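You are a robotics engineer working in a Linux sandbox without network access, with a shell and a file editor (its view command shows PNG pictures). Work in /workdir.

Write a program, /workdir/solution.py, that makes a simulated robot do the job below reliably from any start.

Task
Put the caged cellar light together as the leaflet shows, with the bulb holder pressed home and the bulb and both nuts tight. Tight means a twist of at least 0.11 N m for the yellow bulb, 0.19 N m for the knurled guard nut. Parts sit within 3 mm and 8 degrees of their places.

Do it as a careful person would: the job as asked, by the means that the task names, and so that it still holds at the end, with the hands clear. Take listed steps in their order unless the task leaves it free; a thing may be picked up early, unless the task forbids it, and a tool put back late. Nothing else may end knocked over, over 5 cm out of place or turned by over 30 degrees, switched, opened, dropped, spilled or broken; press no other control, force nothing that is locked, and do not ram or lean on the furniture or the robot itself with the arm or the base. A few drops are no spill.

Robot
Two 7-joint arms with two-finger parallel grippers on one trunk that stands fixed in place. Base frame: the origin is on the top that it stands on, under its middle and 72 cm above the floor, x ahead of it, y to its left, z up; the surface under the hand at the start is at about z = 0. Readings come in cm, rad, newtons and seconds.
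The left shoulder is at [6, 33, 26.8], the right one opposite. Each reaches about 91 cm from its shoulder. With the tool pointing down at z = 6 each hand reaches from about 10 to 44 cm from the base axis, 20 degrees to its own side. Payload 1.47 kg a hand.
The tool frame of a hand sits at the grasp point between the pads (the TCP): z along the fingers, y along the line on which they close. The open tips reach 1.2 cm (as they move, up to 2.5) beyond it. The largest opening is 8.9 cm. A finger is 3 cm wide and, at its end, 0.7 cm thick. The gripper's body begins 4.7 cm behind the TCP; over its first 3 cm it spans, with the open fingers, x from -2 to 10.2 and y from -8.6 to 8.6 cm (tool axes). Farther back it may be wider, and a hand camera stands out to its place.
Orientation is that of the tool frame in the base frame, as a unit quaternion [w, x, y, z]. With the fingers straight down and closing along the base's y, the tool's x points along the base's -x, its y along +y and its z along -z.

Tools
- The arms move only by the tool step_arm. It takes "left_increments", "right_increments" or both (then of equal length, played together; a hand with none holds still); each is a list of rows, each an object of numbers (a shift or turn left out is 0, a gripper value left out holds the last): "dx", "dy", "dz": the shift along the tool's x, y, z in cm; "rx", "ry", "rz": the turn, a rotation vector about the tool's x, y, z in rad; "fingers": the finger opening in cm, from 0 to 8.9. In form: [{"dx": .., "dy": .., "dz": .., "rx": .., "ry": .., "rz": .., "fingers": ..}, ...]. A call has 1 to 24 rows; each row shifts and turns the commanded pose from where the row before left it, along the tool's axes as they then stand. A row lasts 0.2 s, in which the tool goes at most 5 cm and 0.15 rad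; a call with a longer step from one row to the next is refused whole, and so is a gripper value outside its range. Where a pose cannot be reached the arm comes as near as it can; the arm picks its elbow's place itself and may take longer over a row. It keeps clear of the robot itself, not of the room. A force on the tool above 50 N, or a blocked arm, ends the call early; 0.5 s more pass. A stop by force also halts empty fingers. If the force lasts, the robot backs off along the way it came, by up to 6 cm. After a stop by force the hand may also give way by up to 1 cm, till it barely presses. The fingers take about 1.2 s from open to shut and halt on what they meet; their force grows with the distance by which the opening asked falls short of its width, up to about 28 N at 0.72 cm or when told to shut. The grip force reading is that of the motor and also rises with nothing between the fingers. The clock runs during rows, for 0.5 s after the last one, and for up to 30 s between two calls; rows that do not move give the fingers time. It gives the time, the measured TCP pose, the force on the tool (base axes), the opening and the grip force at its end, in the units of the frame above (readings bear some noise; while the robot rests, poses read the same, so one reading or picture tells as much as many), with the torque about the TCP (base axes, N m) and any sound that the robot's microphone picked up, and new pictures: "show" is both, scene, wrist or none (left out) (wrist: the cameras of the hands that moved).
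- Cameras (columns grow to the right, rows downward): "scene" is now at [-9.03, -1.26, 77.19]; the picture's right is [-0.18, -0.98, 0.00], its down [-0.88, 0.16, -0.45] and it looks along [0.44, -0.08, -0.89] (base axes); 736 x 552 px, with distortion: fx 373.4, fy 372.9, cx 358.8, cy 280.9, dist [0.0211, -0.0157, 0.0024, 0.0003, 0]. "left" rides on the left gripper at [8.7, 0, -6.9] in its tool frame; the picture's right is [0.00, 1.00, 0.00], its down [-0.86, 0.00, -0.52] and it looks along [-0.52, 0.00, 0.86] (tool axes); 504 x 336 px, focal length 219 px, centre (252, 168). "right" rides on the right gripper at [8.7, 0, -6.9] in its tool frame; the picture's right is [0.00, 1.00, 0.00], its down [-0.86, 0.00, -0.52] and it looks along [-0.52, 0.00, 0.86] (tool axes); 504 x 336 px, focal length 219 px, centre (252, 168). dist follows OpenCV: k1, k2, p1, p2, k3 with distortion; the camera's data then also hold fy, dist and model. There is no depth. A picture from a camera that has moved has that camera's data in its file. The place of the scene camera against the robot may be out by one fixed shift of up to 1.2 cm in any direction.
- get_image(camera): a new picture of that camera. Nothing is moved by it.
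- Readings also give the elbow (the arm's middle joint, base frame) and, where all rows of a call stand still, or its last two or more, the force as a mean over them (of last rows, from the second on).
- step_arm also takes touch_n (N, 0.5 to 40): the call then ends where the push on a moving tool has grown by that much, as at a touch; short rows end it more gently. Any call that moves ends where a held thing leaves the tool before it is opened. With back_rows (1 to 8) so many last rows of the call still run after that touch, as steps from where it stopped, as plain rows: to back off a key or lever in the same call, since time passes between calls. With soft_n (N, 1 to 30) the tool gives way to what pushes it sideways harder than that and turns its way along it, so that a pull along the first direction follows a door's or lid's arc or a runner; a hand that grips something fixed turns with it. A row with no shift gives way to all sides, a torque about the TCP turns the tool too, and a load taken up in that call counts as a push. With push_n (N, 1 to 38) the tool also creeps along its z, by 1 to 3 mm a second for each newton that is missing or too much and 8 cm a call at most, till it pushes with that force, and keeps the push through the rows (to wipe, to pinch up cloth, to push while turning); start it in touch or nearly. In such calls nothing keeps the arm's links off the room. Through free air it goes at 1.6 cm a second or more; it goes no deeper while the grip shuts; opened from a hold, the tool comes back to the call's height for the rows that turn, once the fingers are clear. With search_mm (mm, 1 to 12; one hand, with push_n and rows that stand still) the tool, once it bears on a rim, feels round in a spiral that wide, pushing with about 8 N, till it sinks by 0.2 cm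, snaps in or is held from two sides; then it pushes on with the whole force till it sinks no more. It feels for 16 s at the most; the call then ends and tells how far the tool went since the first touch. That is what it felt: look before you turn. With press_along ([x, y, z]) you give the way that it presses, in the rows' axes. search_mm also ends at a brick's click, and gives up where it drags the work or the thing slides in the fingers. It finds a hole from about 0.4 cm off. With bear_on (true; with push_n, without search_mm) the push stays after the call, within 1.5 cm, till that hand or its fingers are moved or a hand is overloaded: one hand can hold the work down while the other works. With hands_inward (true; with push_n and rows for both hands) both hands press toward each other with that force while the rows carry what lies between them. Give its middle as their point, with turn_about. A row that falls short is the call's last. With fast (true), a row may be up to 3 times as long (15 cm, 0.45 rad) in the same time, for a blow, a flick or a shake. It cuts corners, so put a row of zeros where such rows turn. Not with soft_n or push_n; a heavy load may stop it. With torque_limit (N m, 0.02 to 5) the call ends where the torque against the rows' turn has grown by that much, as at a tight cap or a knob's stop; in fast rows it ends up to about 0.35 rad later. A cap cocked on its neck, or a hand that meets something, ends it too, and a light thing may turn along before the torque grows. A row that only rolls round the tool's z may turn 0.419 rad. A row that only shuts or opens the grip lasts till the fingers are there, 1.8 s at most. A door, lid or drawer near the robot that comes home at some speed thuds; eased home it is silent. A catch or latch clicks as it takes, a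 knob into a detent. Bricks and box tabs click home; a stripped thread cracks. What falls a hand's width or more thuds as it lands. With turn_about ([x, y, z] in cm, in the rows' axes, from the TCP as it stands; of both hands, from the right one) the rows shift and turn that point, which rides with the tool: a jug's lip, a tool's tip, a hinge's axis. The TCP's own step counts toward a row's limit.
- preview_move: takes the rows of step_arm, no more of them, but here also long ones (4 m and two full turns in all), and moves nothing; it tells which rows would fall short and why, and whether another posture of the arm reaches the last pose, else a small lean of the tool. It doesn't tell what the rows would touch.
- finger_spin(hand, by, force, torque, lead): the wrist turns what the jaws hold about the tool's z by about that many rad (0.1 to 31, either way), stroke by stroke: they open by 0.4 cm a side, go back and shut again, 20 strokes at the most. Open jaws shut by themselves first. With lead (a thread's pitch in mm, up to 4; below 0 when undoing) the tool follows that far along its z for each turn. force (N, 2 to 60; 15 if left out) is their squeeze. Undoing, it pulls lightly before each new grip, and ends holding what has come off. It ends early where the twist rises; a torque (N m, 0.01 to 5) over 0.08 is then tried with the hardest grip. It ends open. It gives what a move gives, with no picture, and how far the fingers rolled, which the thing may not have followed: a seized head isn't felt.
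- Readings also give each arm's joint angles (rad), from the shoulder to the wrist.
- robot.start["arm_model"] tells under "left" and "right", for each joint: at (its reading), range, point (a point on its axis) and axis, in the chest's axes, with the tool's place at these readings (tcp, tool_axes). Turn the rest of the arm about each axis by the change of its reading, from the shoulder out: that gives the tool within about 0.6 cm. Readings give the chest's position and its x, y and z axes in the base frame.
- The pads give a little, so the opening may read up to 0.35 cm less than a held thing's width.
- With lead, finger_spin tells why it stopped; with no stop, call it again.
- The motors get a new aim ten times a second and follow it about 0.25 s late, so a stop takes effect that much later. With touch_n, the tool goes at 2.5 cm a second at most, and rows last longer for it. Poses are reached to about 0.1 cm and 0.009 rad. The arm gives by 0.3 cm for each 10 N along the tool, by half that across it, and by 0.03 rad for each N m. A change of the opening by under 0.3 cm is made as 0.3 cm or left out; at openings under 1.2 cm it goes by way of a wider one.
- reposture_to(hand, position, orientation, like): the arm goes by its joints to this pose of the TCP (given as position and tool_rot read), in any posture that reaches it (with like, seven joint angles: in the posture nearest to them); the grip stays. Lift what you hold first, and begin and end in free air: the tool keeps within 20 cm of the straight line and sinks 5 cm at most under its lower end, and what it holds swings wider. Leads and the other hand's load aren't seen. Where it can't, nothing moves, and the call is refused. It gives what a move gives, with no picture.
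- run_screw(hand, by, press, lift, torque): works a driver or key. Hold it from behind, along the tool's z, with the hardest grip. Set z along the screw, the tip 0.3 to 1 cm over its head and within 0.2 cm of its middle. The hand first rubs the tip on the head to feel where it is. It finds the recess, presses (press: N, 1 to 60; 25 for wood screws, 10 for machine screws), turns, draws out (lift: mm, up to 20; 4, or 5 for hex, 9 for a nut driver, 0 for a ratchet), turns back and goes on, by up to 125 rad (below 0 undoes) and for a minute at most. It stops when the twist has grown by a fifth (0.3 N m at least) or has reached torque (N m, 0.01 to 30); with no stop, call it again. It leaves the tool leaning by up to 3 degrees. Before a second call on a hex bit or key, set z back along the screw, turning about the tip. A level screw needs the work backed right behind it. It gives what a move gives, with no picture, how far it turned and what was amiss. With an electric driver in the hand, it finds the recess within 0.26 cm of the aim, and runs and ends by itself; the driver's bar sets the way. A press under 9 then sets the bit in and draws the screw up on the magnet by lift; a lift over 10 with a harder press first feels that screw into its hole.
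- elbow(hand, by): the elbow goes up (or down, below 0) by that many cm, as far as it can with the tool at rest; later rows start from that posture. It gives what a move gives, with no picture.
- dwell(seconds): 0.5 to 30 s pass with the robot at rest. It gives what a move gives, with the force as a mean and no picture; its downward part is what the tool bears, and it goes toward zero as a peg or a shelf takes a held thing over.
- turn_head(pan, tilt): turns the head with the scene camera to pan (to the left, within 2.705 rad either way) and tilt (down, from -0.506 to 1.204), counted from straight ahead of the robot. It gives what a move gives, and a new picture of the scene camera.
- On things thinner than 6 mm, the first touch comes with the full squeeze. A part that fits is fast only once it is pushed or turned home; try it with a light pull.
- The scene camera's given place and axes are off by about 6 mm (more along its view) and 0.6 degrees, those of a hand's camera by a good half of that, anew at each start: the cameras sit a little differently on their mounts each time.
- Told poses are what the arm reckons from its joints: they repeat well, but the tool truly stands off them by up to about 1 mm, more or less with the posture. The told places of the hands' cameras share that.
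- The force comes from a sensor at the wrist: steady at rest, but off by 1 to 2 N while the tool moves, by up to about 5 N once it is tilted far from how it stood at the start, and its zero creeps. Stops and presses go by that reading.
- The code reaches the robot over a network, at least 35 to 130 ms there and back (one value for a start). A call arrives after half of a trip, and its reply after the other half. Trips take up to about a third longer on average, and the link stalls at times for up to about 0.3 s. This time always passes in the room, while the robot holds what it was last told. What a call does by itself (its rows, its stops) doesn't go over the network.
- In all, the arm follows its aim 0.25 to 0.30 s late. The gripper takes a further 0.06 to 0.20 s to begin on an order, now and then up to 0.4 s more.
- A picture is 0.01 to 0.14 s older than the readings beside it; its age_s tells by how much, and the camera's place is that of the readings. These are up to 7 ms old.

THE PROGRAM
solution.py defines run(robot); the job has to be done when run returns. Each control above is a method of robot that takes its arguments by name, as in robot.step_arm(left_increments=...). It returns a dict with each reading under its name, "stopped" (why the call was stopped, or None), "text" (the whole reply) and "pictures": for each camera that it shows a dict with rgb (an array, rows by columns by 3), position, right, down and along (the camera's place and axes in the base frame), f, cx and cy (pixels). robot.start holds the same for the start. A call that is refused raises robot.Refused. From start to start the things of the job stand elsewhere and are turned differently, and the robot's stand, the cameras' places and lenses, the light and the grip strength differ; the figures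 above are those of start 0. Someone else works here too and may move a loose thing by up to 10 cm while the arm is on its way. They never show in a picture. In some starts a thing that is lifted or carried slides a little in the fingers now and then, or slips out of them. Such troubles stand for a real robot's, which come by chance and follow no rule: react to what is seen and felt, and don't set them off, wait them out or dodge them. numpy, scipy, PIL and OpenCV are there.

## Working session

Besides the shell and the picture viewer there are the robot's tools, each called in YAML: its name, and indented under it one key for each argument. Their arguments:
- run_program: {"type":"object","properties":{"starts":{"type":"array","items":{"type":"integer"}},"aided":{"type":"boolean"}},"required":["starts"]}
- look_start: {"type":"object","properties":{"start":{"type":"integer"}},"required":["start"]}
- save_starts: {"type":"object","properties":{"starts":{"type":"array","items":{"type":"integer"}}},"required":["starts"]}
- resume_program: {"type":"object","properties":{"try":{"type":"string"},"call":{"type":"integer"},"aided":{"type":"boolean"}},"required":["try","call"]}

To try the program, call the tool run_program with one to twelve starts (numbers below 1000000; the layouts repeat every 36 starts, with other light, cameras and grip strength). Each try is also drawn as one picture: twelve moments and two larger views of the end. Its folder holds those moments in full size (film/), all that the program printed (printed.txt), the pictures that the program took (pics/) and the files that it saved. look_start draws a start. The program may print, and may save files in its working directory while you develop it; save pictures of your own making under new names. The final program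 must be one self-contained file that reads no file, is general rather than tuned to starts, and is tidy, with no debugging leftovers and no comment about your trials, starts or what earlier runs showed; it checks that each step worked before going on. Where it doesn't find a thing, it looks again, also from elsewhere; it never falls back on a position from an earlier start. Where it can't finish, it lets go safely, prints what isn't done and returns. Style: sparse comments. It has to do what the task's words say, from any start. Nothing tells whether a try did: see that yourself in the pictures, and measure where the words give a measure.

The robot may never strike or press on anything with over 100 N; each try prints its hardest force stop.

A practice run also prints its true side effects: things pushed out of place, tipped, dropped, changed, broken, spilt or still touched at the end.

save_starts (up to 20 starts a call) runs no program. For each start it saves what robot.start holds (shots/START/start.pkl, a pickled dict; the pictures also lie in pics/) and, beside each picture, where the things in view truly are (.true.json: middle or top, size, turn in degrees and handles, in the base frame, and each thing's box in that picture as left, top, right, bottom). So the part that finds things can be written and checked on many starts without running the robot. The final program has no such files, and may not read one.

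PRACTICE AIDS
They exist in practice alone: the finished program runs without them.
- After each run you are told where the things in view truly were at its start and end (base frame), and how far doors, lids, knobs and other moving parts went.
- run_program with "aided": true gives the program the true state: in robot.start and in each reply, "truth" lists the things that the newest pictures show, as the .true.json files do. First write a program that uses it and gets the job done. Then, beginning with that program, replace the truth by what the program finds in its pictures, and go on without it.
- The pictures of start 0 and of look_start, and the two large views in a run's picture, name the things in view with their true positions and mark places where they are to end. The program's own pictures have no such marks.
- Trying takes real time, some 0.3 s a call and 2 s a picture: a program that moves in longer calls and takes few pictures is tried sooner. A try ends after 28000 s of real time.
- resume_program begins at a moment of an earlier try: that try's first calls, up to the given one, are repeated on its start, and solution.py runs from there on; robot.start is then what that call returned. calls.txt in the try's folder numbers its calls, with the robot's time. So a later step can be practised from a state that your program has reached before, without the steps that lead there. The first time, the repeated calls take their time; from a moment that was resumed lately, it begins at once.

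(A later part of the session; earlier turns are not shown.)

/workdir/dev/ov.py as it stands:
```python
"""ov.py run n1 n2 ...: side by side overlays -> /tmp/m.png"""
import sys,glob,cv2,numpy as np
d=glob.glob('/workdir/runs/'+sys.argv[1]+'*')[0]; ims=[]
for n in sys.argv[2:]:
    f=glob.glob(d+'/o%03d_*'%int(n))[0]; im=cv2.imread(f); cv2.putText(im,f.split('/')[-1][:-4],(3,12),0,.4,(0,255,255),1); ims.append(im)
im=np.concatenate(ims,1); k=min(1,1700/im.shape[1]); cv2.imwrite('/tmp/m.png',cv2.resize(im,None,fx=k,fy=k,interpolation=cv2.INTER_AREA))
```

run_program:
  starts: [1,2,3,6]

```text
start 1: the program ran to its end; ended at 1284 s after 500 calls; force stops 0; side effects: none; picture: runs/041_start1/film.png
truly, at the start (base frame, cm): copper collar middle [19.9, -31.0, 1.6], turned 143.0 degrees; globe gasket middle [26.2, 13.8, 2.3], turned -90.0 degrees; glass globe middle [45.3, -5.6, 6.1], turned -144.0 degrees; wire guard middle [40.5, 13.8, 7.7], turned 94.0 degrees; porcelain bulb holder middle [36.2, -26.0, 4.2], turned -90.0 degrees; yellow bulb middle [42.9, -40.5, 1.7], turned -60.0 degrees; knurled guard nut middle [27.2, -37.9, 2.0], turned 165.0 degrees; knurled guard nut middle [18.6, -21.3, 0.8], turned -73.0 degrees; light base middle [31.8, -11.0, 3.9], turned -90.0 degrees; cellar light leaflet middle [61.5, -13.1, 13.3], turned -91.0 degrees; light parts board middle [31.2, -11.0, 1.6], turned -90.0 degrees
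truly, at the end (base frame, cm): copper collar middle [30.9, -11.6, 7.9], turned -152.0 degrees; globe gasket middle [26.2, 13.8, 2.3], turned -90.0 degrees; glass globe middle [45.4, -5.6, 6.1], turned -144.0 degrees; wire guard middle [40.5, 13.8, 7.7], turned 94.0 degrees; porcelain bulb holder middle [31.0, -11.6, 7.2], turned -92.0 degrees; yellow bulb middle [30.6, -11.7, 11.2], turned 116.0 degrees; knurled guard nut middle [27.2, -37.9, 2.0], turned 165.0 degrees; knurled guard nut middle [18.6, -21.3, 0.8], turned -73.0 degrees; fan cap middle [25.5, 41.4, 1.6], turned -90.0 degrees; fan wheel middle [31.5, 40.3, 2.2], turned -90.0 degrees; slide carrier middle [37.0, 39.3, 3.3], turned 0.0 degrees; projector base middle [29.3, 61.7, 5.9], turned -90.0 degrees; projector lamp middle [34.8, 31.3, 4.6], turned -90.0 degrees; knurled hood nut middle [26.5, 35.6, 1.8], turned -90.0 degrees; lens barrel middle [44.7, 39.6, 3.6], turned -90.0 degrees; projector parts board middle [36.0, 35.8, 1.4], turned -90.0 degrees
solution.py:687: RuntimeWarning: Mean of empty slice.
  return maps.take((layers * maps.shape[1] + v) * maps.shape[2] + u).mean(1, dtype=np.float32)
  ret = um.true_divide(
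Stopped because the bulb is not to be found. Not done: bulb, gasket, globe, guard, left nut, right nut
calls 500 cpu 507 troubles 9

start 2: the program ran to its end; ended at 1462 s after 564 calls; force stops 0; side effects: none; picture: runs/041_start2/film.png
truly, at the start (base frame, cm): copper collar middle [18.8, -12.5, 1.4], turned -99.0 degrees; globe gasket middle [26.2, 13.8, 2.3], turned -90.0 degrees; glass globe middle [16.5, -1.7, 5.6], turned 8.0 degrees; wire guard middle [43.3, 10.8, 7.4], turned -136.0 degrees; porcelain bulb holder middle [36.2, -26.0, 4.2], turned -90.0 degrees; yellow bulb middle [49.0, -3.5, 1.8], turned -125.0 degrees; knurled guard nut middle [17.7, -21.8, 0.8], turned -178.0 degrees; knurled guard nut middle [19.2, -34.8, 0.8], turned 131.0 degrees; light base middle [31.8, -11.0, 3.9], turned -90.0 degrees; light parts board middle [31.2, -11.0, 1.6], turned -90.0 degrees; cellar light leaflet middle [62.3, -10.1, 13.3], turned -89.0 degrees; barrel holder middle [44.0, 31.3, 4.0], turned -90.0 degrees; projector lamp middle [34.8, 31.3, 4.6], turned -90.0 degrees
truly, at the end (base frame, cm): copper collar middle [32.9, -12.3, 7.2], turned -162.0 degrees; globe gasket middle [26.1, 13.7, 2.3], turned -90.0 degrees; glass globe middle [16.5, -1.7, 5.6], turned 8.0 degrees; wire guard middle [43.3, 10.7, 7.4], turned -135.0 degrees; porcelain bulb holder middle [33.0, -12.3, 6.5], turned 120.0 degrees; yellow bulb middle [32.8, -12.3, 10.6], turned -128.0 degrees; knurled guard nut middle [17.7, -21.8, 0.8], turned -178.0 degrees; knurled guard nut middle [19.2, -34.8, 0.8], turned 131.0 degrees; projector base middle [29.3, 61.7, 5.9], turned -90.0 degrees
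solution.py:687: RuntimeWarning: Mean of empty slice.
  return maps.take((layers * maps.shape[1] + v) * maps.shape[2] + u).mean(1, dtype=np.float32)
  ret = um.true_divide(
Stopped because the bulb is not to be found. Not done: bulb, gasket, globe, guard, left nut, right nut
calls 564 cpu 667 troubles 9

start 3: the program ran to its end; ended at 2664 s after 1061 calls; force stops 0; side effects: none; picture: runs/041_start3/film.png
truly, at the start (base frame, cm): copper collar middle [21.9, 7.4, 2.0], turned -137.0 degrees; globe gasket middle [26.2, 18.8, 2.3], turned -90.0 degrees; glass globe middle [39.7, 17.8, 6.8], turned -91.0 degrees; wire guard middle [45.5, -0.5, 6.5], turned 71.0 degrees; porcelain bulb holder middle [36.2, -21.0, 4.2], turned -90.0 degrees; yellow bulb middle [48.6, -20.1, 1.8], turned 130.0 degrees; knurled guard nut middle [43.8, -27.1, 0.8], turned -28.0 degrees; knurled guard nut middle [16.5, -25.3, 0.8], turned 119.0 degrees; light base middle [31.8, -6.0, 3.9], turned -90.0 degrees; light parts board middle [31.2, -6.0, 1.6], turned -90.0 degrees; projector lamp middle [34.8, 36.3, 4.6], turned -90.0 degrees; barrel holder middle [44.0, 36.3, 4.0], turned -90.0 degrees; cellar light leaflet middle [63.4, -6.0, 13.3], turned -90.0 degrees; knurled hood nut middle [26.5, 35.0, 1.8], turned -90.0 degrees; projector parts board middle [36.0, 40.8, 1.4], turned -90.0 degrees; knurled hood nut middle [26.5, 40.6, 1.8], turned -90.0 degrees
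truly, at the end (base frame, cm): copper collar middle [31.3, -5.5, 7.1], turned -153.0 degrees; globe gasket middle [31.2, -5.5, 4.5], turned 106.0 degrees; glass globe middle [31.3, -5.6, 10.3], turned -125.0 degrees; wire guard middle [45.6, -0.4, 6.5], turned 76.0 degrees; porcelain bulb holder middle [31.2, -5.6, 6.5], turned -91.0 degrees; yellow bulb middle [31.3, -5.5, 10.5], turned -48.0 degrees; knurled guard nut middle [43.8, -27.1, 0.8], turned -28.0 degrees; knurled guard nut middle [16.5, -25.3, 0.8], turned 119.0 degrees; projector lamp middle [34.8, 36.3, 4.6], turned -90.0 degrees; fan cap middle [25.5, 46.4, 1.6], turned -90.0 degrees; slide carrier middle [37.0, 44.3, 3.3], turned 0.0 degrees; fan wheel middle [31.5, 45.3, 2.2], turned -90.0 degrees; knurled hood nut middle [26.5, 40.6, 1.8], turned -90.0 degrees; lens barrel middle [44.7, 44.7, 3.6], turned -90.0 degrees; barrel holder middle [44.0, 36.3, 4.0], turned -90.0 degrees; knurled hood nut middle [26.5, 35.0, 1.8], turned -90.0 degrees
solution.py:687: RuntimeWarning: Mean of empty slice.
  return maps.take((layers * maps.shape[1] + v) * maps.shape[2] + u).mean(1, dtype=np.float32)
  ret = um.true_divide(
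Stopped because the guard is not to be found. Not done: guard, left nut, right nut
calls 1061 cpu 964 troubles 14

start 6: the program ran to its end; ended at 1783 s after 737 calls; force stops 0; side effects: none; picture: runs/041_start6/film.png
truly, at the start (base frame, cm): copper collar middle [39.9, -26.5, 0.8], turned 20.0 degrees; globe gasket middle [21.2, 13.8, 2.3], turned -90.0 degrees; glass globe middle [12.0, -15.7, 6.1], turned 9.0 degrees; wire guard middle [41.0, 8.4, 7.0], turned -66.0 degrees; porcelain bulb holder middle [31.2, -26.0, 4.2], turned -90.0 degrees; yellow bulb middle [26.2, -37.6, 3.0], turned 160.0 degrees; knurled guard nut middle [35.6, -7.0, 2.0], turned 134.0 degrees; knurled guard nut middle [39.5, -38.7, 0.8], turned -60.0 degrees; cellar light leaflet middle [58.4, -11.0, 13.3], turned -90.0 degrees; light base middle [26.8, -11.0, 3.9], turned -90.0 degrees; light parts board middle [26.2, -11.0, 1.6], turned -90.0 degrees; barrel holder middle [39.0, 31.3, 4.0], turned -90.0 degrees; projector lamp middle [29.8, 31.3, 4.6], turned -90.0 degrees
truly, at the end (base frame, cm): copper collar middle [26.6, -12.7, 7.9], turned -4.0 degrees; globe gasket middle [21.2, 13.9, 2.3], turned -90.0 degrees; glass globe middle [11.9, -15.7, 6.1], turned 9.0 degrees; wire guard middle [41.0, 8.4, 7.0], turned -66.0 degrees; porcelain bulb holder middle [26.4, -12.7, 7.2], turned 81.0 degrees; yellow bulb middle [27.0, -12.8, 11.2], turned 128.0 degrees; knurled guard nut middle [35.5, -7.0, 2.0], turned 134.0 degrees; knurled guard nut middle [39.5, -38.7, 0.8], turned -60.0 degrees; slide carrier middle [32.0, 39.3, 3.3], turned 0.0 degrees; fan wheel middle [26.5, 40.3, 2.2], turned -90.0 degrees; lens barrel middle [39.7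, 39.6, 3.6], turned -90.0 degrees; projector base middle [24.3, 61.7, 5.9], turned -90.0 degrees; projector lamp middle [29.8, 31.3, 4.6], turned -90.0 degrees; fan cap middle [20.5, 41.4, 1.6], turned -90.0 degrees; barrel holder middle [39.0, 31.3, 4.0], turned -90.0 degrees; knurled hood nut middle [21.5, 35.6, 1.8], turned -90.0 degrees
solution.py:687: RuntimeWarning: Mean of empty slice.
  return maps.take((layers * maps.shape[1] + v) * maps.shape[2] + u).mean(1, dtype=np.float32)
  ret = um.true_divide(
Stopped because the bulb is not to be found. Not done: bulb, gasket, globe, guard, left nut, right nut
calls 737 cpu 615 troubles 13
```

```bash
cd /workdir; grep -v "repost\|step_a\|^search\|^    \|FOUND" runs/041_start1/log.txt | cut -c1-210 | head -50
```

```text
BOARD [ 31.28 -11.05  -0.01] tilt 0.0 yaw 0.0 base [ 31.26 -11.02   0.01] tilt 0.0 yaw 0.0 leaflet True [array([ 0.07, -0.25,  0.43,  0.09,  0.12,  0.16]), array([-0.26,  0.25,  0.48,  0.07, -0.01,  0.05])]
SNAP explored call 18
LOCATED bulb holder [ 36.27 -26.03   3.2 ] tilt 0.0 yaw 0.0 like 0.49 o001 cpu 89
PLAN bulb holder right cost 0.7 gap 0.0 tilts 0 0 final cpu 90
STAYS bulb holder 0.5 True 0.26 
SIGHT bulb holder rel [ 0.04 -0.11  3.74] tilt 0.3 yaw -0.1 grip [-0.04  0.03  3.46] 0.3 like [0.38 0.37] base [ 31.3  -10.98   0.02] -0.0 [0.51 0.6 ] o002
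SIGHT bulb holder rel [ 0.   -0.09  1.63] tilt 0.4 yaw -0.0 grip [-0.06  0.02  3.54] 0.4 like [0.4  0.31] base [ 31.31 -10.98   0.02] -0.0 [0.49 0.57] o003
SEAT bulb holder [ 0.06  0.02 -0.  ] tilt 1.3 yaw 0.0 like 0.54 2 base [ 31.3  -11.19   0.02] 0.1 o004
SNAP bulb holder call 62
LOCATED collar [ 20.17 -30.96   0.72] tilt 20.1 yaw 143.8 like 0.62 o005 cpu 101
PLAN collar left cost 3.1 gap 0.0 tilts 10 15 final cpu 114
NO ROUTE left True [-1.95 -1.01  0.63  2.12  0.55  1.88  2.45] [ 1.02  0.7   0.47  1.56 -0.51  0.84  2.1 ]
NO ROUTE left True [-1.95 -1.01  0.63  2.12  0.55  1.88  2.45] [-2.45 -1.94 -0.97  1.52 -2.21  2.01  2.3 ]
STAYS collar 0.5 True 0.38 
NO ROUTE left True [ 1.05  0.69  0.43  1.55 -0.48  0.83  2.09] [ 1.08  0.11 -0.07  2.26  0.27  0.57  2.37]
NO ROUTE left True [ 1.05  0.69  0.43  1.55 -0.48  0.83  2.09] [0.54 0.12 0.48 2.27 0.16 0.55 2.45]
NO ROUTE left True [ 1.05  0.69  0.43  1.55 -0.48  0.83  2.09] [ 1.95  0.19 -0.95  2.25  0.51  0.62  2.2 ]
SIGHT collar rel [0.15 0.04 4.88] tilt 0.9 yaw -120.1 grip [0.27 0.05 2.73] 15.4 like [0.47 0.4 ] base [ 31.24 -11.23   0.02] 0.1 [0.44 0.55] o006
SIGHT collar rel [0.01 0.04 2.67] tilt 0.3 yaw -120.2 grip [0.28 0.07 2.74] 15.4 like [0.5 0.4] base [ 31.25 -11.23   0.02] 0.0 [0.48 0.55] o007
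SEAT collar [0.01 0.02 0.06] tilt 1.1 yaw -0.0 like 0.42 2 base [ 31.25 -11.23   0.02] 0.1 o008
SNAP collar call 104
LOCATED bulb [ 41.27 -44.09   1.25] tilt 82.3 yaw 66.6 like 0.49 o009 cpu 140
PLAN bulb right cost 4.0 gap 0.0 tilts 31 54 final cpu 153
STAYS bulb 0.5 True 0.28 
SIGHT bulb rel [-0.05  0.03  4.22] tilt 0.1 yaw 104.9 grip [-4.08  0.05  5.15] 53.8 like [0.3  0.44] base [ 31.38 -11.28   0.02] 0.1 [0.37 0.42] o010
SIGHT bulb rel [ 0.03 -0.01  2.13] tilt 0.2 yaw 105.0 grip [-4.09  0.05  5.12] 53.7 like [0.3  0.41] base [ 31.38 -11.29   0.02] 0.1 [0.36 0.4 ] o011
SEAT bulb [-0.29 -0.41 -0.01] tilt 0.8 yaw -0.0 like 0.50 2 base [ 31.32 -11.32   0.02] 0.3 o012
TROUBLE the bulb is not on its seat
SEAT bulb [0.11 0.05 0.18] tilt 0.5 yaw 0.0 like 0.53 2 base [ 31.3  -11.37   0.02] 0.2 o013
STROKES bulb right 120 tilt 0 [ 31.31 -11.35  13.64] cpu 170
TIGHT bulb after 5 strokes of 120
SEAT bulb [ 0.36 -0.   -0.4 ] tilt 3.5 yaw 0.0 like 0.53 2 base [ 31.54 -11.49   0.02] -2.3 o014
TROUBLE the bulb does not get tight
SEAT bulb [ 0.24  0.15 -0.44] tilt 2.9 yaw 0.0 like 0.54 2 base [ 31.52 -11.47   0.02] -2.2 o015
STROKES bulb right 120 tilt 0 [ 31.54 -11.46  13.64] cpu 181
TIGHT bulb after 6 strokes of 120
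SEAT bulb [-0.12  0.4  -0.39] tilt 4.7 yaw 0.1 like 0.50 2 base [ 31.48 -11.43   0.02] -2.6 o016
TROUBLE the bulb does not get tight
SEAT bulb [ 0.17  0.17 -0.43] tilt 2.5 yaw -0.0 like 0.54 2 base [ 31.54 -11.5    0.02] -2.5 o017
STROKES bulb left 120 tilt 0 [ 31.57 -11.48  13.64] cpu 191
TIGHT bulb after 7 strokes of 120
SEAT bulb [-0.16  0.54 -0.39] tilt 6.4 yaw 0.1 like 0.50 2 base [ 31.49 -11.43   0.02] -2.5 o018
TROUBLE the bulb does not get tight
SEAT bulb [-0.18  0.26 -0.42] tilt 4.0 yaw 0.1 like 0.55 2 base [ 31.53 -11.5    0.02] -2.5 o019
LOCATED bulb [ 31.62 -11.44   6.58] tilt 1.6 yaw -2.6 like 0.57 o020 cpu 212
PLAN bulb right cost 0.5 gap 0.0 tilts 2 0 final cpu 213
SIGHT bulb rel [0.17 0.07 4.03] tilt 0.1 yaw -29.1 grip [-0.03  0.01  7.2 ] 0.1 like [0.43 0.19] base [ 31.33 -11.55   0.02] -3.2 [0.09 0.07] o021
SIGHT bulb rel [0.04 0.08 2.12] tilt 0.2 yaw -29.4 grip [-0.06  0.03  7.25] 0.2 like [0.43 0.16] base [ 31.24 -11.65   0.02] -2.8 [0.12 0.13] o022
SIGHT bulb rel [0.05 0.02 2.17] tilt 0.3 yaw -29.0 grip [-0.07  0.07  7.28] 0.3 like [0.43 0.17] base [ 31.2  -11.72   0.02] -3.0 [0.13 0.13] o023
SIGHT bulb rel [0.15 0.05 1.76] tilt 0.7 yaw -24.3 grip [-0.09  0.1   7.65] 0.5 like [0.44 0.16] base [ 31.36 -11.7    0.02] -6.7 [0.17 0.16] o024
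```

```bash
cd /workdir && python dev/ov.py 041_start1 12 14 18; awk '/STROKES bulb/{f++} f==1' runs/041_start1/log.txt | cut -c1-170 | head -48
```

```text
STROKES bulb right 120 tilt 0 [ 31.31 -11.35  13.64] cpu 170
  #156 t345 repost r   [ 31.3  -11.31  19.64] F [ 0.3 -0.4  0. ] Tz 0.000 w 5.76 
  #157 t349 step_a r 15 {'touch_n': 6} [ 31.31 -11.38  13.7 ] F [ 1.  -0.3 -0.2] Tz 0.010 w 5.76 
  #158 t351 step_a r 1  [ 31.26 -11.4   13.68] F [ 0.2 -0.5 -0.1] Tz 0.000 w 4.11 
  #159 t356 step_a r 16 {'torque_limit': 0.06} [ 31.3  -11.37  13.53] F [-0.4 -0.3  2.1] Tz 0.010 w 4.11 
  #160 t357 step_a r 1  [ 31.29 -11.38  13.51] F [ 0.5 -0.5 -0.4] Tz 0.010 w 5.03 
  #161 t361 step_a r 15  [ 31.3  -11.34  13.6 ] F [ 0.1 -0.5 -0.3] Tz 0.010 w 5.03 
  #162 t363 step_a r 1  [ 31.32 -11.32  13.62] F [ 0.3 -0.3 -0.4] Tz -0.010 w 4.11 
  #163 t368 step_a r 16 {'torque_limit': 0.06} [ 31.36 -11.32  13.53] F [1.4 2.  2. ] Tz 0.030 w 4.11 
  #164 t369 step_a r 1  [ 31.26 -11.41  13.39] F [ 0.2 -0.6 -0.6] Tz 0.010 w 5.03 
  #165 t372 step_a r 15  [ 31.28 -11.35  13.55] F [ 0.5 -0.4 -0.4] Tz 0.010 w 5.03 
  #166 t374 step_a r 1  [ 31.29 -11.35  13.56] F [ 0.2 -0.4  0. ] Tz 0.000 w 4.05 
  #167 t380 step_a r 16 {'torque_limit': 0.06} [ 31.38 -11.34  13.43] F [ 1.9 -0.4 -0.7] Tz 0.010 w 4.05 
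  #168 t381 step_a r 1  [ 31.33 -11.34  13.42] F [ 0.1 -0.7 -0.9] Tz 0.000 w 5.0 
  #169 t384 step_a r 15  [ 31.3  -11.33  13.49] F [ 0.4 -0.4 -0.6] Tz 0.010 w 5.0 
  #170 t386 step_a r 1  [ 31.31 -11.34  13.5 ] F [ 0.6 -0.4 -0.4] Tz 0.000 w 4.11 
  #171 t392 step_a r 16 {'torque_limit': 0.06} [ 31.33 -11.37  13.4 ] F [ 0.  -0.7 -0.7] Tz 0.010 w 4.11 
  #172 t393 step_a r 1  [ 31.34 -11.37  13.39] F [ 0.1 -0.9 -0.6] Tz 0.010 w 5.03 
  #173 t396 step_a r 15  [ 31.31 -11.36  13.45] F [ 0.2 -1.  -0.5] Tz 0.010 w 5.03 
  #174 t398 step_a r 1  [ 31.31 -11.36  13.46] F [ 0.1 -0.9 -0.5] Tz 0.010 w 4.11 
  #175 t401 step_a r 16 {'torque_limit': 0.06} [ 31.36 -11.37  13.41] F [ 0.3 -0.4  0. ] Tz -0.070 w 4.11 STOP stopped in row 8 (right hand): the torque grew by the amoun
  #176 t402 step_a r 1  [ 31.36 -11.37  13.41] F [ 0.6 -0.7 -0.1] Tz 0.100 w 4.11 
  #177 t402 step_a r 1  [ 31.36 -11.37  13.41] F [ 0.5 -0.3 -0.6] Tz 0.100 w 4.11 
  #178 t403 step_a r 1  [ 31.36 -11.37  13.41] F [ 0.4 -0.4 -0.5] Tz 0.110 w 4.11 
  #179 t404 step_a r 1  [ 31.35 -11.37  13.41] F [ 0.5 -0.5 -0.6] Tz 0.130 w 4.11 
  #180 t405 step_a r 1  [ 31.35 -11.37  13.41] F [ 0.3 -0.4 -0.2] Tz 0.140 w 4.11 
  #181 t406 step_a r 1  [ 31.36 -11.37  13.4 ] F [ 0.3 -0.3 -0.5] Tz 0.140 w 4.11 
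  #182 t406 step_a r 1  [ 31.36 -11.36  13.4 ] F [ 0.2 -0.5 -0.4] Tz 0.160 w 4.11 
  #183 t407 step_a r 1  [ 31.36 -11.36  13.4 ] F [ 0.2 -0.5 -0.3] Tz 0.180 w 4.11 
  #184 t408 step_a r 1  [ 31.36 -11.36  13.4 ] F [ 0.1 -1.  -0.2] Tz 0.190 w 4.11 
  #185 t409 step_a r 1  [ 31.34 -11.34  13.42] F [ 0.4 -0.8 -0.2] Tz 0.010 w 4.96 
TIGHT bulb after 5 strokes of 120
  #186 t410 step_a r 1  [ 31.34 -11.34  13.42] F [ 0.3 -0.6 -0.4] Tz 0.010 w 5.76 
  #187 t413 step_a r 11  [ 31.3  -11.37  19.52] F [-0.1 -0.7 -0.2] Tz 0.000 w 5.76 
  #188 t415 repost r   [ 37.49 -16.55  22.66] F [ 0.5 -0.4 -0.3] Tz 0.010 w 5.76 
  #190 t417 repost r   [37.53 -6.18 22.67] F [ 0.7 -0.5 -0.6] Tz -0.050 w 5.76 
SEAT bulb [ 0.36 -0.   -0.4 ] tilt 3.5 yaw 0.0 like 0.53 2 base [ 31.54 -11.49   0.02] -2.3 o014
TROUBLE the bulb does not get tight
  #192 t421 repost r   [ 37.62 -16.65  23.06] F [ 0.5 -0.6 -0.4] Tz 0.000 w 5.76 
  #194 t423 repost r   [37.73 -6.37 23.14] F [ 0.5  0.1 -0.6] Tz -0.010 w 5.76 
SEAT bulb [ 0.24  0.15 -0.44] tilt 2.9 yaw 0.0 like 0.54 2 base [ 31.52 -11.47   0.02] -2.2 o015
```

View /tmp/m.png

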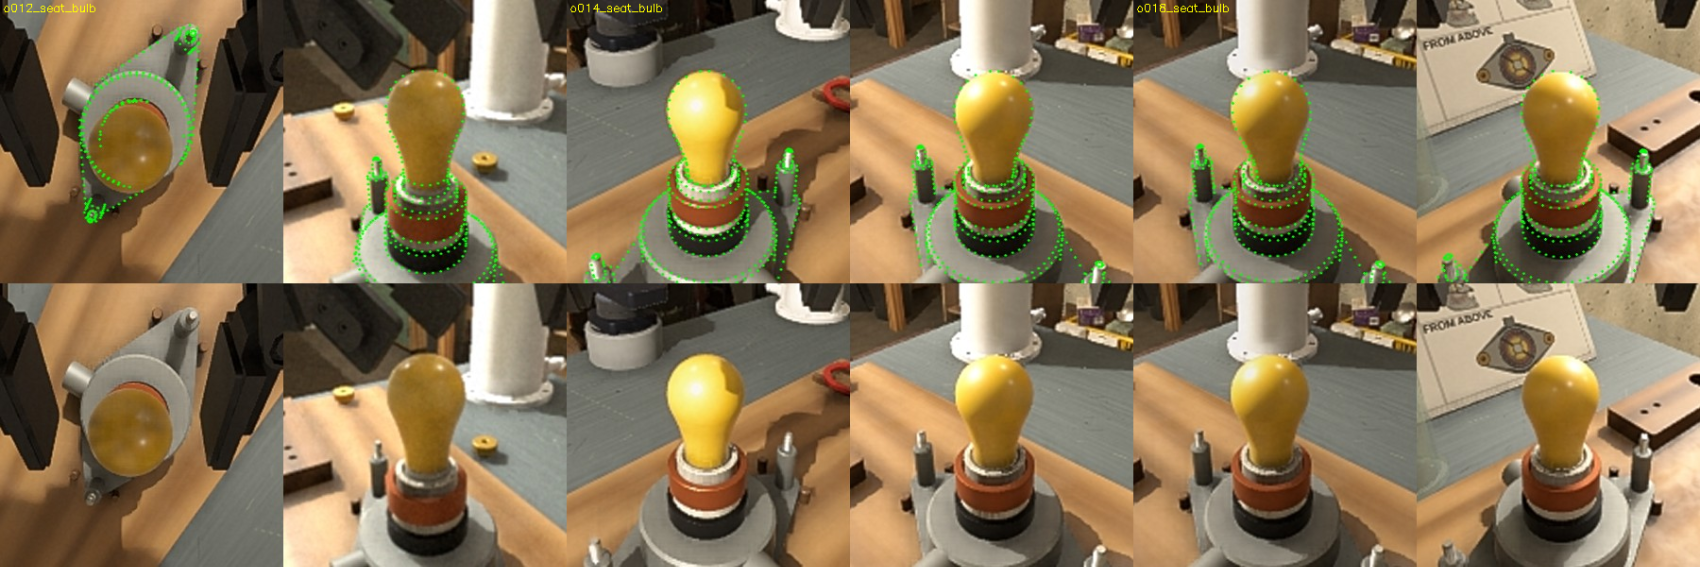

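```bash
cd /workdir && for s in 2 6; do echo == $s; grep -v "repost\|step_a\|^search\|^    \|FOUND\|SNAP" runs/041_start$s/log.txt | cut -c1-190 | awk '/TROUBLE the bulb does/{n++} n<2' | head -42; done
```

```text
== 2
BOARD [ 31.11 -11.09  -0.01] tilt 0.1 yaw 0.0 base [ 31.11 -11.04   0.02] tilt 0.0 yaw 0.0 leaflet True [array([ 0.51, -0.01, -0.1 , -0.14,  0.04,  0.12]), array([ 0.31,  0.1 ,  1.04,  0.16,
LOCATED bulb holder [ 36.11 -25.97   3.2 ] tilt 0.0 yaw 0.0 like 0.52 o001 cpu 83
PLAN bulb holder right cost 0.7 gap 0.0 tilts 0 0 final cpu 85
STAYS bulb holder 0.5 True 0.29 
SIGHT bulb holder rel [ 0.09 -0.16  3.69] tilt 0.2 yaw 0.2 grip [-0.12 -0.07  3.51] 0.1 like [0.43 0.4 ] base [ 31.11 -11.03   0.02] -0.0 [0.45 0.62] o002
SIGHT bulb holder rel [ 0.02 -0.04  1.66] tilt 0.2 yaw 0.2 grip [-0.14 -0.08  3.52] 0.0 like [0.47 0.44] base [ 31.11 -11.05   0.02] -0.1 [0.45 0.6 ] o003
SEAT bulb holder [0.03 0.02 0.01] tilt 0.6 yaw 0.0 like 0.57 2 base [ 31.08 -11.23   0.02] -0.7 o004
LOCATED collar [ 18.71 -12.57   0.62] tilt 14.0 yaw 144.3 like 0.60 o005 cpu 95
PLAN collar left cost 1.7 gap 0.0 tilts 14 0 final cpu 104
STAYS collar 0.5 True 0.55 
SIGHT collar rel [-0.07  0.04  4.73] tilt 0.4 yaw -90.3 grip [ 0.1  -0.02  2.71] 0.2 like [0.46 0.2 ] base [ 31.11 -11.15   0.02] -0.5 [0.52 0.42] o006
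SIGHT collar rel [-0.02 -0.    2.65] tilt 0.2 yaw -90.4 grip [ 0.08 -0.03  2.69] 0.1 like [0.43 0.21] base [ 31.11 -11.16   0.02] -0.6 [0.49 0.42] o007
SEAT collar [0.05 0.09 0.06] tilt 1.5 yaw 0.0 like 0.42 2 base [ 31.12 -11.15   0.02] -0.6 o008
LOCATED bulb [45.7  -1.13  1.15] tilt 80.7 yaw -30.5 like 0.61 o009 cpu 123
PLAN bulb right cost 4.1 gap 0.0 tilts 24 61 final cpu 127
STAYS bulb 0.5 True 0.41 
SIGHT bulb rel [-0.06 -0.02  4.05] tilt 0.4 yaw -74.5 grip [ 4.97 -0.09  4.65] 61.1 like [0.41 0.4 ] base [ 31.09 -11.24   0.02] -1.0 [0.32 0.5 ] o010
SIGHT bulb rel [-0.08  0.01  2.13] tilt 0.4 yaw -74.6 grip [ 4.98 -0.15  4.61] 61.2 like [0.39 0.49] base [ 31.07 -11.24   0.02] -0.9 [0.32 0.54] o011
SEAT bulb [0.01 0.06 0.21] tilt 1.1 yaw 0.0 like 0.55 2 base [ 31.05 -11.33   0.02] -0.9 o012
STROKES bulb left 120 tilt 0 [ 31.06 -11.3   13.64] cpu 141
NO ROUTE right True [ 1.09  0.17  0.18  2.21 -0.72  1.65 -0.51] [ 0.4  -0.89 -0.57  2.14 -0.44  1.78 -2.53]
NO ROUTE right True [ 1.09  0.17  0.18  2.21 -0.72  1.65 -0.51] [ 0.92 -1.19 -0.64  2.09 -0.68  2.05 -2.16]
NO ROUTE right True [ 1.09  0.17  0.18  2.21 -0.72  1.65 -0.51] [-1.62 -0.84  0.54  2.15  0.4   1.75  2.67]
NO ROUTE right False [ 1.09  0.17  0.18  2.21 -0.72  1.65 -0.51] [ 0.4  -0.89 -0.57  2.14 -0.44  1.78 -2.53]
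NO ROUTE right False [ 1.09  0.17  0.18  2.21 -0.72  1.65 -0.51] [ 0.92 -1.19 -0.64  2.09 -0.68  2.05 -2.16]
NO ROUTE right False [ 1.09  0.17  0.18  2.21 -0.72  1.65 -0.51] [-1.62 -0.84  0.54  2.15  0.4   1.75  2.67]
NO ROUTE right True [ 1.15  0.08  0.24  2.12 -0.64  1.84 -0.56] [ 0.4  -0.89 -0.57  2.14 -0.44  1.78 -2.53]
NO ROUTE right True [ 1.15  0.08  0.24  2.12 -0.64  1.84 -0.56] [ 0.92 -1.19 -0.64  2.09 -0.68  2.05 -2.16]
NO ROUTE right True [ 1.15  0.08  0.24  2.12 -0.64  1.84 -0.56] [-1.62 -0.84  0.54  2.15  0.4   1.75  2.67]
NO ROUTE right False [ 1.15  0.08  0.24  2.12 -0.64  1.84 -0.56] [ 0.4  -0.89 -0.57  2.14 -0.44  1.78 -2.53]
NO ROUTE right False [ 1.15  0.08  0.24  2.12 -0.64  1.84 -0.56] [ 0.92 -1.19 -0.64  2.09 -0.68  2.05 -2.16]
NO ROUTE right False [ 1.15  0.08  0.24  2.12 -0.64  1.84 -0.56] [-1.62 -0.84  0.54  2.15  0.4   1.75  2.67]
NO ROUTE right True [ 1.15 -0.15  0.26  2.18 -0.62  1.97 -0.68] [ 0.4  -0.89 -0.57  2.14 -0.44  1.78 -2.53]
NO ROUTE right True [ 1.15 -0.15  0.26  2.18 -0.62  1.97 -0.68] [ 0.92 -1.19 -0.64  2.09 -0.68  2.05 -2.16]
NO ROUTE right True [ 1.15 -0.15  0.26  2.18 -0.62  1.97 -0.68] [-1.62 -0.84  0.54  2.15  0.4   1.75  2.67]
NO ROUTE right False [ 1.15 -0.15  0.26  2.18 -0.62  1.97 -0.68] [ 0.4  -0.89 -0.57  2.14 -0.44  1.78 -2.53]
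NO ROUTE right False [ 1.15 -0.15  0.26  2.18 -0.62  1.97 -0.68] [ 0.92 -1.19 -0.64  2.09 -0.68  2.05 -2.16]
NO ROUTE right False [ 1.15 -0.15  0.26  2.18 -0.62  1.97 -0.68] [-1.62 -0.84  0.54  2.15  0.4   1.75  2.67]
TROUBLE the right arm finds no free way
STROKES bulb left 120 tilt 0 [ 31.06 -11.3   13.64] cpu 198
NO ROUTE right True [ 1.15 -0.15  0.26  2.18 -0.62  1.97 -0.68] [ 0.4  -0.89 -0.57  2.14 -0.44  1.78 -2.53]
NO ROUTE right True [ 1.15 -0.15  0.26  2.18 -0.62  1.97 -0.68] [ 0.92 -1.19 -0.64  2.09 -0.68  2.05 -2.16]
== 6
BOARD [ 26.14 -10.97  -0.01] tilt 0.1 yaw -0.1 base [ 26.15 -10.94   0.01] tilt 0.0 yaw -0.1 leaflet True [array([-0.13,  0.05,  0.44,  0.07,  0.02,  0.02]), array([-0.05, -0.29,  0.46, -0.0
LOCATED bulb holder [ 31.14 -25.88   3.2 ] tilt 0.0 yaw -0.1 like 0.58 o001 cpu 90
PLAN bulb holder left cost 0.7 gap 0.0 tilts 0 0 final cpu 91
NO ROUTE left True [ 0.4  -0.89 -0.57  2.14 -0.44  1.78 -2.53] [ 0.57  0.91  0.94  1.33 -0.73  1.26 -2.13]
STAYS bulb holder 0.5 True 0.22 
TROUBLE the left arm finds no free way
NO ROUTE left True [ 0.58  0.89  0.91  1.34 -0.7   1.24 -2.13] [ 0.57  0.91  0.94  1.33 -0.73  1.26 -2.13]
NO ROUTE left True [ 0.59  0.88  0.9   1.35 -0.69  1.24 -2.15] [ 0.4  -0.89 -0.57  2.14 -0.44  1.78 -2.53]
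NO ROUTE left True [ 0.59  0.88  0.9   1.35 -0.69  1.24 -2.15] [ 0.92 -1.19 -0.64  2.09 -0.68  2.05 -2.16]
NO ROUTE left True [ 0.59  0.88  0.9   1.35 -0.69  1.24 -2.15] [-1.99 -1.04  0.64  2.12  0.57  1.9   2.42]
LOCATED bulb holder [ 31.14 -25.78   3.2 ] tilt 0.0 yaw -0.1 like 0.50 o002 cpu 108
PLAN bulb holder left cost 0.7 gap 0.0 tilts 0 0 final cpu 110
NO ROUTE left True [ 0.4  -0.88 -0.57  2.14 -0.44  1.78 -2.54] [ 0.57  0.9   0.94  1.34 -0.73  1.26 -2.12]
STAYS bulb holder 0.5 True 0.24 
TROUBLE the left arm finds no free way
NO ROUTE left True [ 0.58  0.89  0.91  1.34 -0.7   1.25 -2.14] [ 0.57  0.9   0.94  1.34 -0.73  1.26 -2.12]
NO ROUTE left True [ 0.58  0.88  0.9   1.35 -0.69  1.24 -2.14] [ 0.4  -0.89 -0.57  2.14 -0.44  1.78 -2.53]
NO ROUTE left True [ 0.58  0.88  0.9   1.35 -0.69  1.24 -2.14] [ 0.92 -1.19 -0.64  2.09 -0.68  2.05 -2.16]
NO ROUTE left True [ 0.58  0.88  0.9   1.35 -0.69  1.24 -2.14] [-1.99 -1.04  0.64  2.12  0.57  1.9   2.42]
LOCATED bulb holder [ 31.07 -25.81   3.2 ] tilt 0.0 yaw -0.1 like 0.53 o003 cpu 130
PLAN bulb holder left cost 1.0 gap 0.0 tilts 0 0 final cpu 132
NO ROUTE left True [ 0.4  -0.88 -0.57  2.14 -0.44  1.78 -2.52] [ 0.58  0.89  0.91  1.34 -0.7   1.25 -0.04]
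TROUBLE the left arm finds no free way
NO ROUTE left True [ 0.61  0.86  0.85  1.34 -0.65  1.22 -0.07] [ 0.58  0.89  0.91  1.34 -0.7   1.25 -0.04]
NO ROUTE left True [ 0.58  0.89  0.92  1.34 -0.71  1.25 -0.04] [ 0.27 -0.83 -0.52  2.15 -0.38  1.74 -2.61]
NO ROUTE left True [ 0.58  0.89  0.92  1.34 -0.71  1.25 -0.04] [-1.99 -1.04  0.64  2.12  0.57  1.9   2.42]
NO ROUTE left True [ 0.58  0.89  0.92  1.34 -0.71  1.25 -0.04] [ 0.92 -1.19 -0.64  2.09 -0.68  2.05 -2.16]
LOCATED bulb holder [ 30.95 -25.8    3.2 ] tilt 0.0 yaw -0.1 like 0.63 o004 cpu 153
PLAN bulb holder left cost 1.1 gap 0.0 tilts 0 0 final cpu 155
SIGHT bulb holder rel [-0.04 -0.    3.66] tilt 0.4 yaw 179.9 grip [ 0.05 -0.05  3.56] 0.2 like [0.27 0.3 ] base [ 26.12 -10.87   0.01] -0.0 [0.42 0.54] o005
SIGHT bulb holder rel [-0.02 -0.04  1.7 ] tilt 0.1 yaw 179.7 grip [ 0.05 -0.05  3.54] 0.5 like [0.23 0.37] base [ 26.13 -10.87   0.01] -0.0 [0.35 0.49] o006
SEAT bulb holder [-0.02 -0.02  0.05] tilt 1.3 yaw 0.0 like 0.42 2 base [ 26.15 -10.81   0.02] -0.5 o007
NO ROUTE right True [-0.03  0.09 -0.    2.28  0.29  1.14  0.5 ] [ 0.62 -0.2  -0.1   2.66  2.47 -0.37  1.11]
NO ROUTE right True [-0.03  0.09 -0.    2.28  0.29  1.14  0.5 ] [-0.1  -0.2   0.01  2.64 -2.59 -0.35 -0.93]
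LOCATED collar [ 39.86 -26.43  -0.  ] tilt 0.0 yaw -0.0 like 0.58 o008 cpu 167
PLAN collar right cost 1.4 gap 0.0 tilts 0 0 final cpu 174
STAYS collar 0.5 True 0.50 
SIGHT collar rel [0.1  0.   4.64] tilt 0.1 yaw -14.7 grip [ 0.08 -0.04  2.73] 0.2 like [0.48 0.17] base [ 26.15 -10.83   0.02] -0.6 [0.6  0.46] o009
SIGHT collar rel [ 0.   -0.01  2.68] tilt 0.3 yaw -14.6 grip [ 0.07 -0.05  2.73] 0.4 like [0.47 0.18] base [ 26.16 -10.81   0.02] -0.7 [0.55 0.43] o010
SEAT collar [ 0.07  0.01 -0.01] tilt 0.4 yaw -0.0 like 0.43 2 base [ 26.16 -10.81   0.02] -0.6 o011
LOCATED bulb [ 25.01 -33.41   2.29] tilt 82.1 yaw -75.0 like 0.59 o012 cpu 196
PLAN bulb right cost 4.5 gap 0.0 tilts 39 45 final cpu 208
```

```bash
cd /workdir && grep -v "repost\|step_a\|^search\|^    \|FOUND\|SNAP" runs/041_start3/log.txt | cut -c1-170 | awk '/LOCATED bulb \[/{n++} n>0' | head -75
```

```text
LOCATED bulb [ 47.6  -23.96   1.23] tilt 82.0 yaw 75.4 like 0.54 o009 cpu 130
PLAN bulb right cost 3.0 gap 0.0 tilts 21 61 final cpu 137
STAYS bulb 0.5 True 0.29 
SIGHT bulb rel [-0.23 -0.19  4.38] tilt 2.4 yaw 120.0 grip [-5.26 -0.29  4.1 ] 61.9 like [0.37 0.5 ] base [31.48 -6.07  0.01] -0.9 [0.45 0.46] o010
SIGHT bulb rel [-0.01  0.01  2.16] tilt 0.4 yaw 120.2 grip [-5.31 -0.31  4.13] 61.9 like [0.34 0.46] base [31.46 -6.05  0.01] -0.9 [0.33 0.48] o011
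SEAT bulb [ 0.15 -0.26  0.17] tilt 3.7 yaw 0.1 like 0.51 2 base [31.44 -6.09  0.01] -0.8 o012
TROUBLE the bulb is not on its seat
SEAT bulb [0.09 0.03 0.16] tilt 0.5 yaw 0.0 like 0.56 2 base [31.44 -5.97  0.01] -0.7 o013
STROKES bulb right 120 tilt 0 [31.44 -5.95 13.63] cpu 156
TIGHT bulb after 5 strokes of 120
SEAT bulb [ 0.35 -0.01 -0.43] tilt 2.7 yaw -0.0 like 0.57 2 base [31.49 -5.84  0.01] -1.4 o014
TROUBLE the bulb does not get tight
SEAT bulb [ 0.25  0.16 -0.44] tilt 3.1 yaw -0.1 like 0.56 2 base [31.44 -5.89  0.01] -1.5 o015
STROKES bulb right 120 tilt 0 [31.45 -5.86 13.63] cpu 167
TIGHT bulb after 6 strokes of 120
SEAT bulb [ 0.17  0.18 -0.43] tilt 2.5 yaw -0.1 like 0.56 2 base [31.36 -5.88  0.01] -2.0 o016
LOCATED gasket [26.35 18.82  2.  ] tilt 0.0 yaw -0.0 like 0.64 o017 cpu 175
HANDOVER taker left cost 1.9 tilt 8 gap 1.64 bearing 144 cpu 176
STAYS gasket 0.5 True 0.36 
SIGHT gasket rel [-0.01 -0.01 18.59] tilt 8.2 yaw -168.8 grip [ 0.02 -2.78  2.58] 0.1 like [0.48] base [31.36 -5.88  0.01] -2.0 [0.51] o018
SIGHT gasket rel [-0.03  0.01 18.7 ] tilt 8.6 yaw -168.4 grip [ 0.02 -2.83  2.56] 0.7 like [0.47 0.59] base [31.35 -5.88  0.01] -2.3 [0.52 0.46] o019
SIGHT gasket rel [-0.03  0.04 18.75] tilt 8.8 yaw 146.2 grip [0.02 0.2  5.25] 90.4 like [0.52 0.3 ] base [31.39 -5.88  0.01] -2.1 [0.36 0.48] o020
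SIGHT gasket rel [ 0.02 -0.   11.37] tilt 8.0 yaw 146.1 grip [-0.04  0.22  5.28] 90.5 like [0.51 0.55] base [31.36 -5.88  0.01] -2.2 [0.37 0.48] o021
SIGHT gasket rel [-0.07  0.02 11.37] tilt 8.1 yaw 146.2 grip [-0.03  0.24  5.29] 90.5 like [0.52 0.55] base [31.36 -5.88  0.01] -2.1 [0.34 0.49] o022
SIGHT gasket rel [ 0.05 -0.    4.86] tilt 7.9 yaw 146.1 grip [-0.04  0.22  5.31] 90.4 like [0.44 0.43] base [31.33 -5.88  0.01] -2.1 [0.4  0.41] o023
SEAT gasket [-0.04  0.05 -0.05] tilt 0.6 yaw -0.0 like 0.46 2 base [31.34 -5.88  0.01] -2.4 o024
LOCATED globe [39.85 17.81  1.2 ] tilt 0.0 yaw -0.0 like 0.48 o025 cpu 204
PLAN globe left cost 0.2 gap 0.0 tilts 0 0 final cpu 207
STAYS globe 0.5 True 0.38 
SIGHT globe rel [-0.03  0.21 12.6 ] tilt 0.4 yaw -30.0 grip [-0.02 -0.02  7.67] 0.3 like [0.33 0.34] base [31.42 -5.95  0.01] -2.2 [0.35 0.39] o026
SIGHT globe rel [ 0.03 -0.01 10.67] tilt 0.4 yaw -29.9 grip [-0.03 -0.08  7.7 ] 0.4 like [0.34 0.35] base [31.42 -5.95  0.01] -2.3 [0.34 0.39] o027
SIGHT globe rel [ 0.03 -0.03  4.29] tilt 0.3 yaw -28.9 grip [ 0.02 -0.09  7.71] 0.3 like [0.38 0.42] base [31.41 -5.98  0.01] -3.0 [0.23 0.31] o028
SEAT globe [-0.15 -0.05  0.14] tilt 0.3 yaw 3.7 like 0.33 2 base [31.64 -5.93  0.01] -7.7 o029
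LOCATED guard [45.64 -0.51 -0.09] tilt 0.1 yaw -18.7 like 0.56 o030 cpu 229
PLAN guard right cost 1.2 gap 0.0 tilts 0 0 final cpu 230
STAYS guard 0.5 True 0.49 
SIGHT guard rel [-0.27  0.16 12.77] tilt 0.6 yaw 0.0 grip [-0.01 -0.02 14.15] 0.4 like [0.54 0.42] base [31.77 -6.04  0.01] -7.6 [0.   0.12] o031
SIGHT guard rel [-0.11  0.17 10.17] tilt 1.2 yaw 0.2 grip [ 0.   -0.01 14.13] 0.4 like [0.56 0.38] base [31.77 -6.04  0.01] -7.5 [0. 0.] o032
SIGHT guard rel [-0.05  0.05  2.  ] tilt 2.2 yaw 0.3 grip [-0.04 -0.01 14.22] 0.4 like [0.3  0.27] base [31.77 -6.04  0.01] -7.4 [0. 0.] o033
TROUBLE the guard is not seen in the hand
NO ROUTE right True [ 0.66 -0.32  0.13  2.43  0.06  1.02 -0.96] [ 0.57  0.16  0.12  1.92 -0.02  1.06 -0.8 ]
NO ROUTE right True [ 0.66 -0.32  0.13  2.43  0.06  1.02 -0.96] [ 1.08  0.18 -0.42  1.92  0.08  1.06 -0.88]
NO ROUTE right True [ 0.66 -0.32  0.13  2.43  0.06  1.02 -0.96] [ 0.06  0.21  0.68  1.91 -0.15  1.07 -0.71]
NO ROUTE right False [ 0.66 -0.32  0.13  2.43  0.06  1.02 -0.96] [ 0.57  0.16  0.12  1.92 -0.02  1.06 -0.8 ]
NO ROUTE right False [ 0.66 -0.32  0.13  2.43  0.06  1.02 -0.96] [ 1.08  0.18 -0.42  1.92  0.08  1.06 -0.88]
NO ROUTE right False [ 0.66 -0.32  0.13  2.43  0.06  1.02 -0.96] [ 0.06  0.21  0.68  1.91 -0.15  1.07 -0.71]
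TROUBLE the right arm finds no free way
TROUBLE the right arm finds no free way
TROUBLE the guard is not to be found
TROUBLE the guard is not to be found
TROUBLE the guard is not to be found
TROUBLE the guard is not to be found
TROUBLE the guard is not to be found
TROUBLE the guard is not to be found
TROUBLE the left arm finds no free way
TROUBLE the guard is not to be found
TROUBLE the guard is not to be found
END cpu 964
```

```bash
cd /workdir && python dev/ov.py 041_start3 28 29 31; awk '/o028/{f=1} f' runs/041_start3/log.txt | cut -c1-150 | head -14
```

```text
SIGHT globe rel [ 0.03 -0.03  4.29] tilt 0.3 yaw -28.9 grip [ 0.02 -0.09  7.71] 0.3 like [0.38 0.42] base [31.41 -5.98  0.01] -3.0 [0.23 0.31] o028
  #313 t615 step_a l 1 {'touch_n': 6} [31.41 -6.02 16.76] F [ 1.2 -0.2 -2.2] Tz 0.020 w 5.95 
  #314 t618 step_a l 13 {'touch_n': 6} [31.34 -6.02 12.83] F [ 1.3 -0.3 -2.3] Tz 0.030 w 5.95 
  #315 t620 step_a l 5 {'touch_n': 6} [31.33 -6.04 12.44] F [0.4 0.4 1.8] Tz 0.050 w 5.95 
  #316 t620 step_a l 1  [31.32 -6.09 12.44] F [ 1.5  0.2 -1.7] Tz 0.030 w 5.95 
  #317 t621 step_a l 1  [31.34 -6.09 12.44] F [ 1.3 -0.3 -0.3] Tz 0.020 w 6.72 
  #318 t622 step_a l 1  [31.34 -6.08 12.43] F [ 1.3 -0.3 -0.2] Tz 0.020 w 7.65 
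  #319 t624 step_a l 4 {'touch_n': 8} [31.29 -6.06 13.99] F [ 1.2 -0.4 -0.4] Tz 0.020 w 7.65 
  #320 t627 step_a l 12  [31.38 -6.05 25.16] F [ 1.2 -0.1 -0.5] Tz 0.020 w 7.65 
SEAT globe [-0.15 -0.05  0.14] tilt 0.3 yaw 3.7 like 0.33 2 base [31.64 -5.93  0.01] -7.7 o029
SNAP globe call 322
  #323 t633 repost l   [27.97 50.04 38.03] F [ 1.2 -0.3 -0.5] Tz 0.020 w 7.65 
  #324 t634 repost r   [ 39.06 -19.27  26.95] F [ 0.1 -0.4  0.7] Tz -0.030 w 2.64 
  #325 t636 repost r   [43.32  0.41 22.9 ] F [ 0.7 -1.   0.1] Tz 0.010 w 2.64 
```

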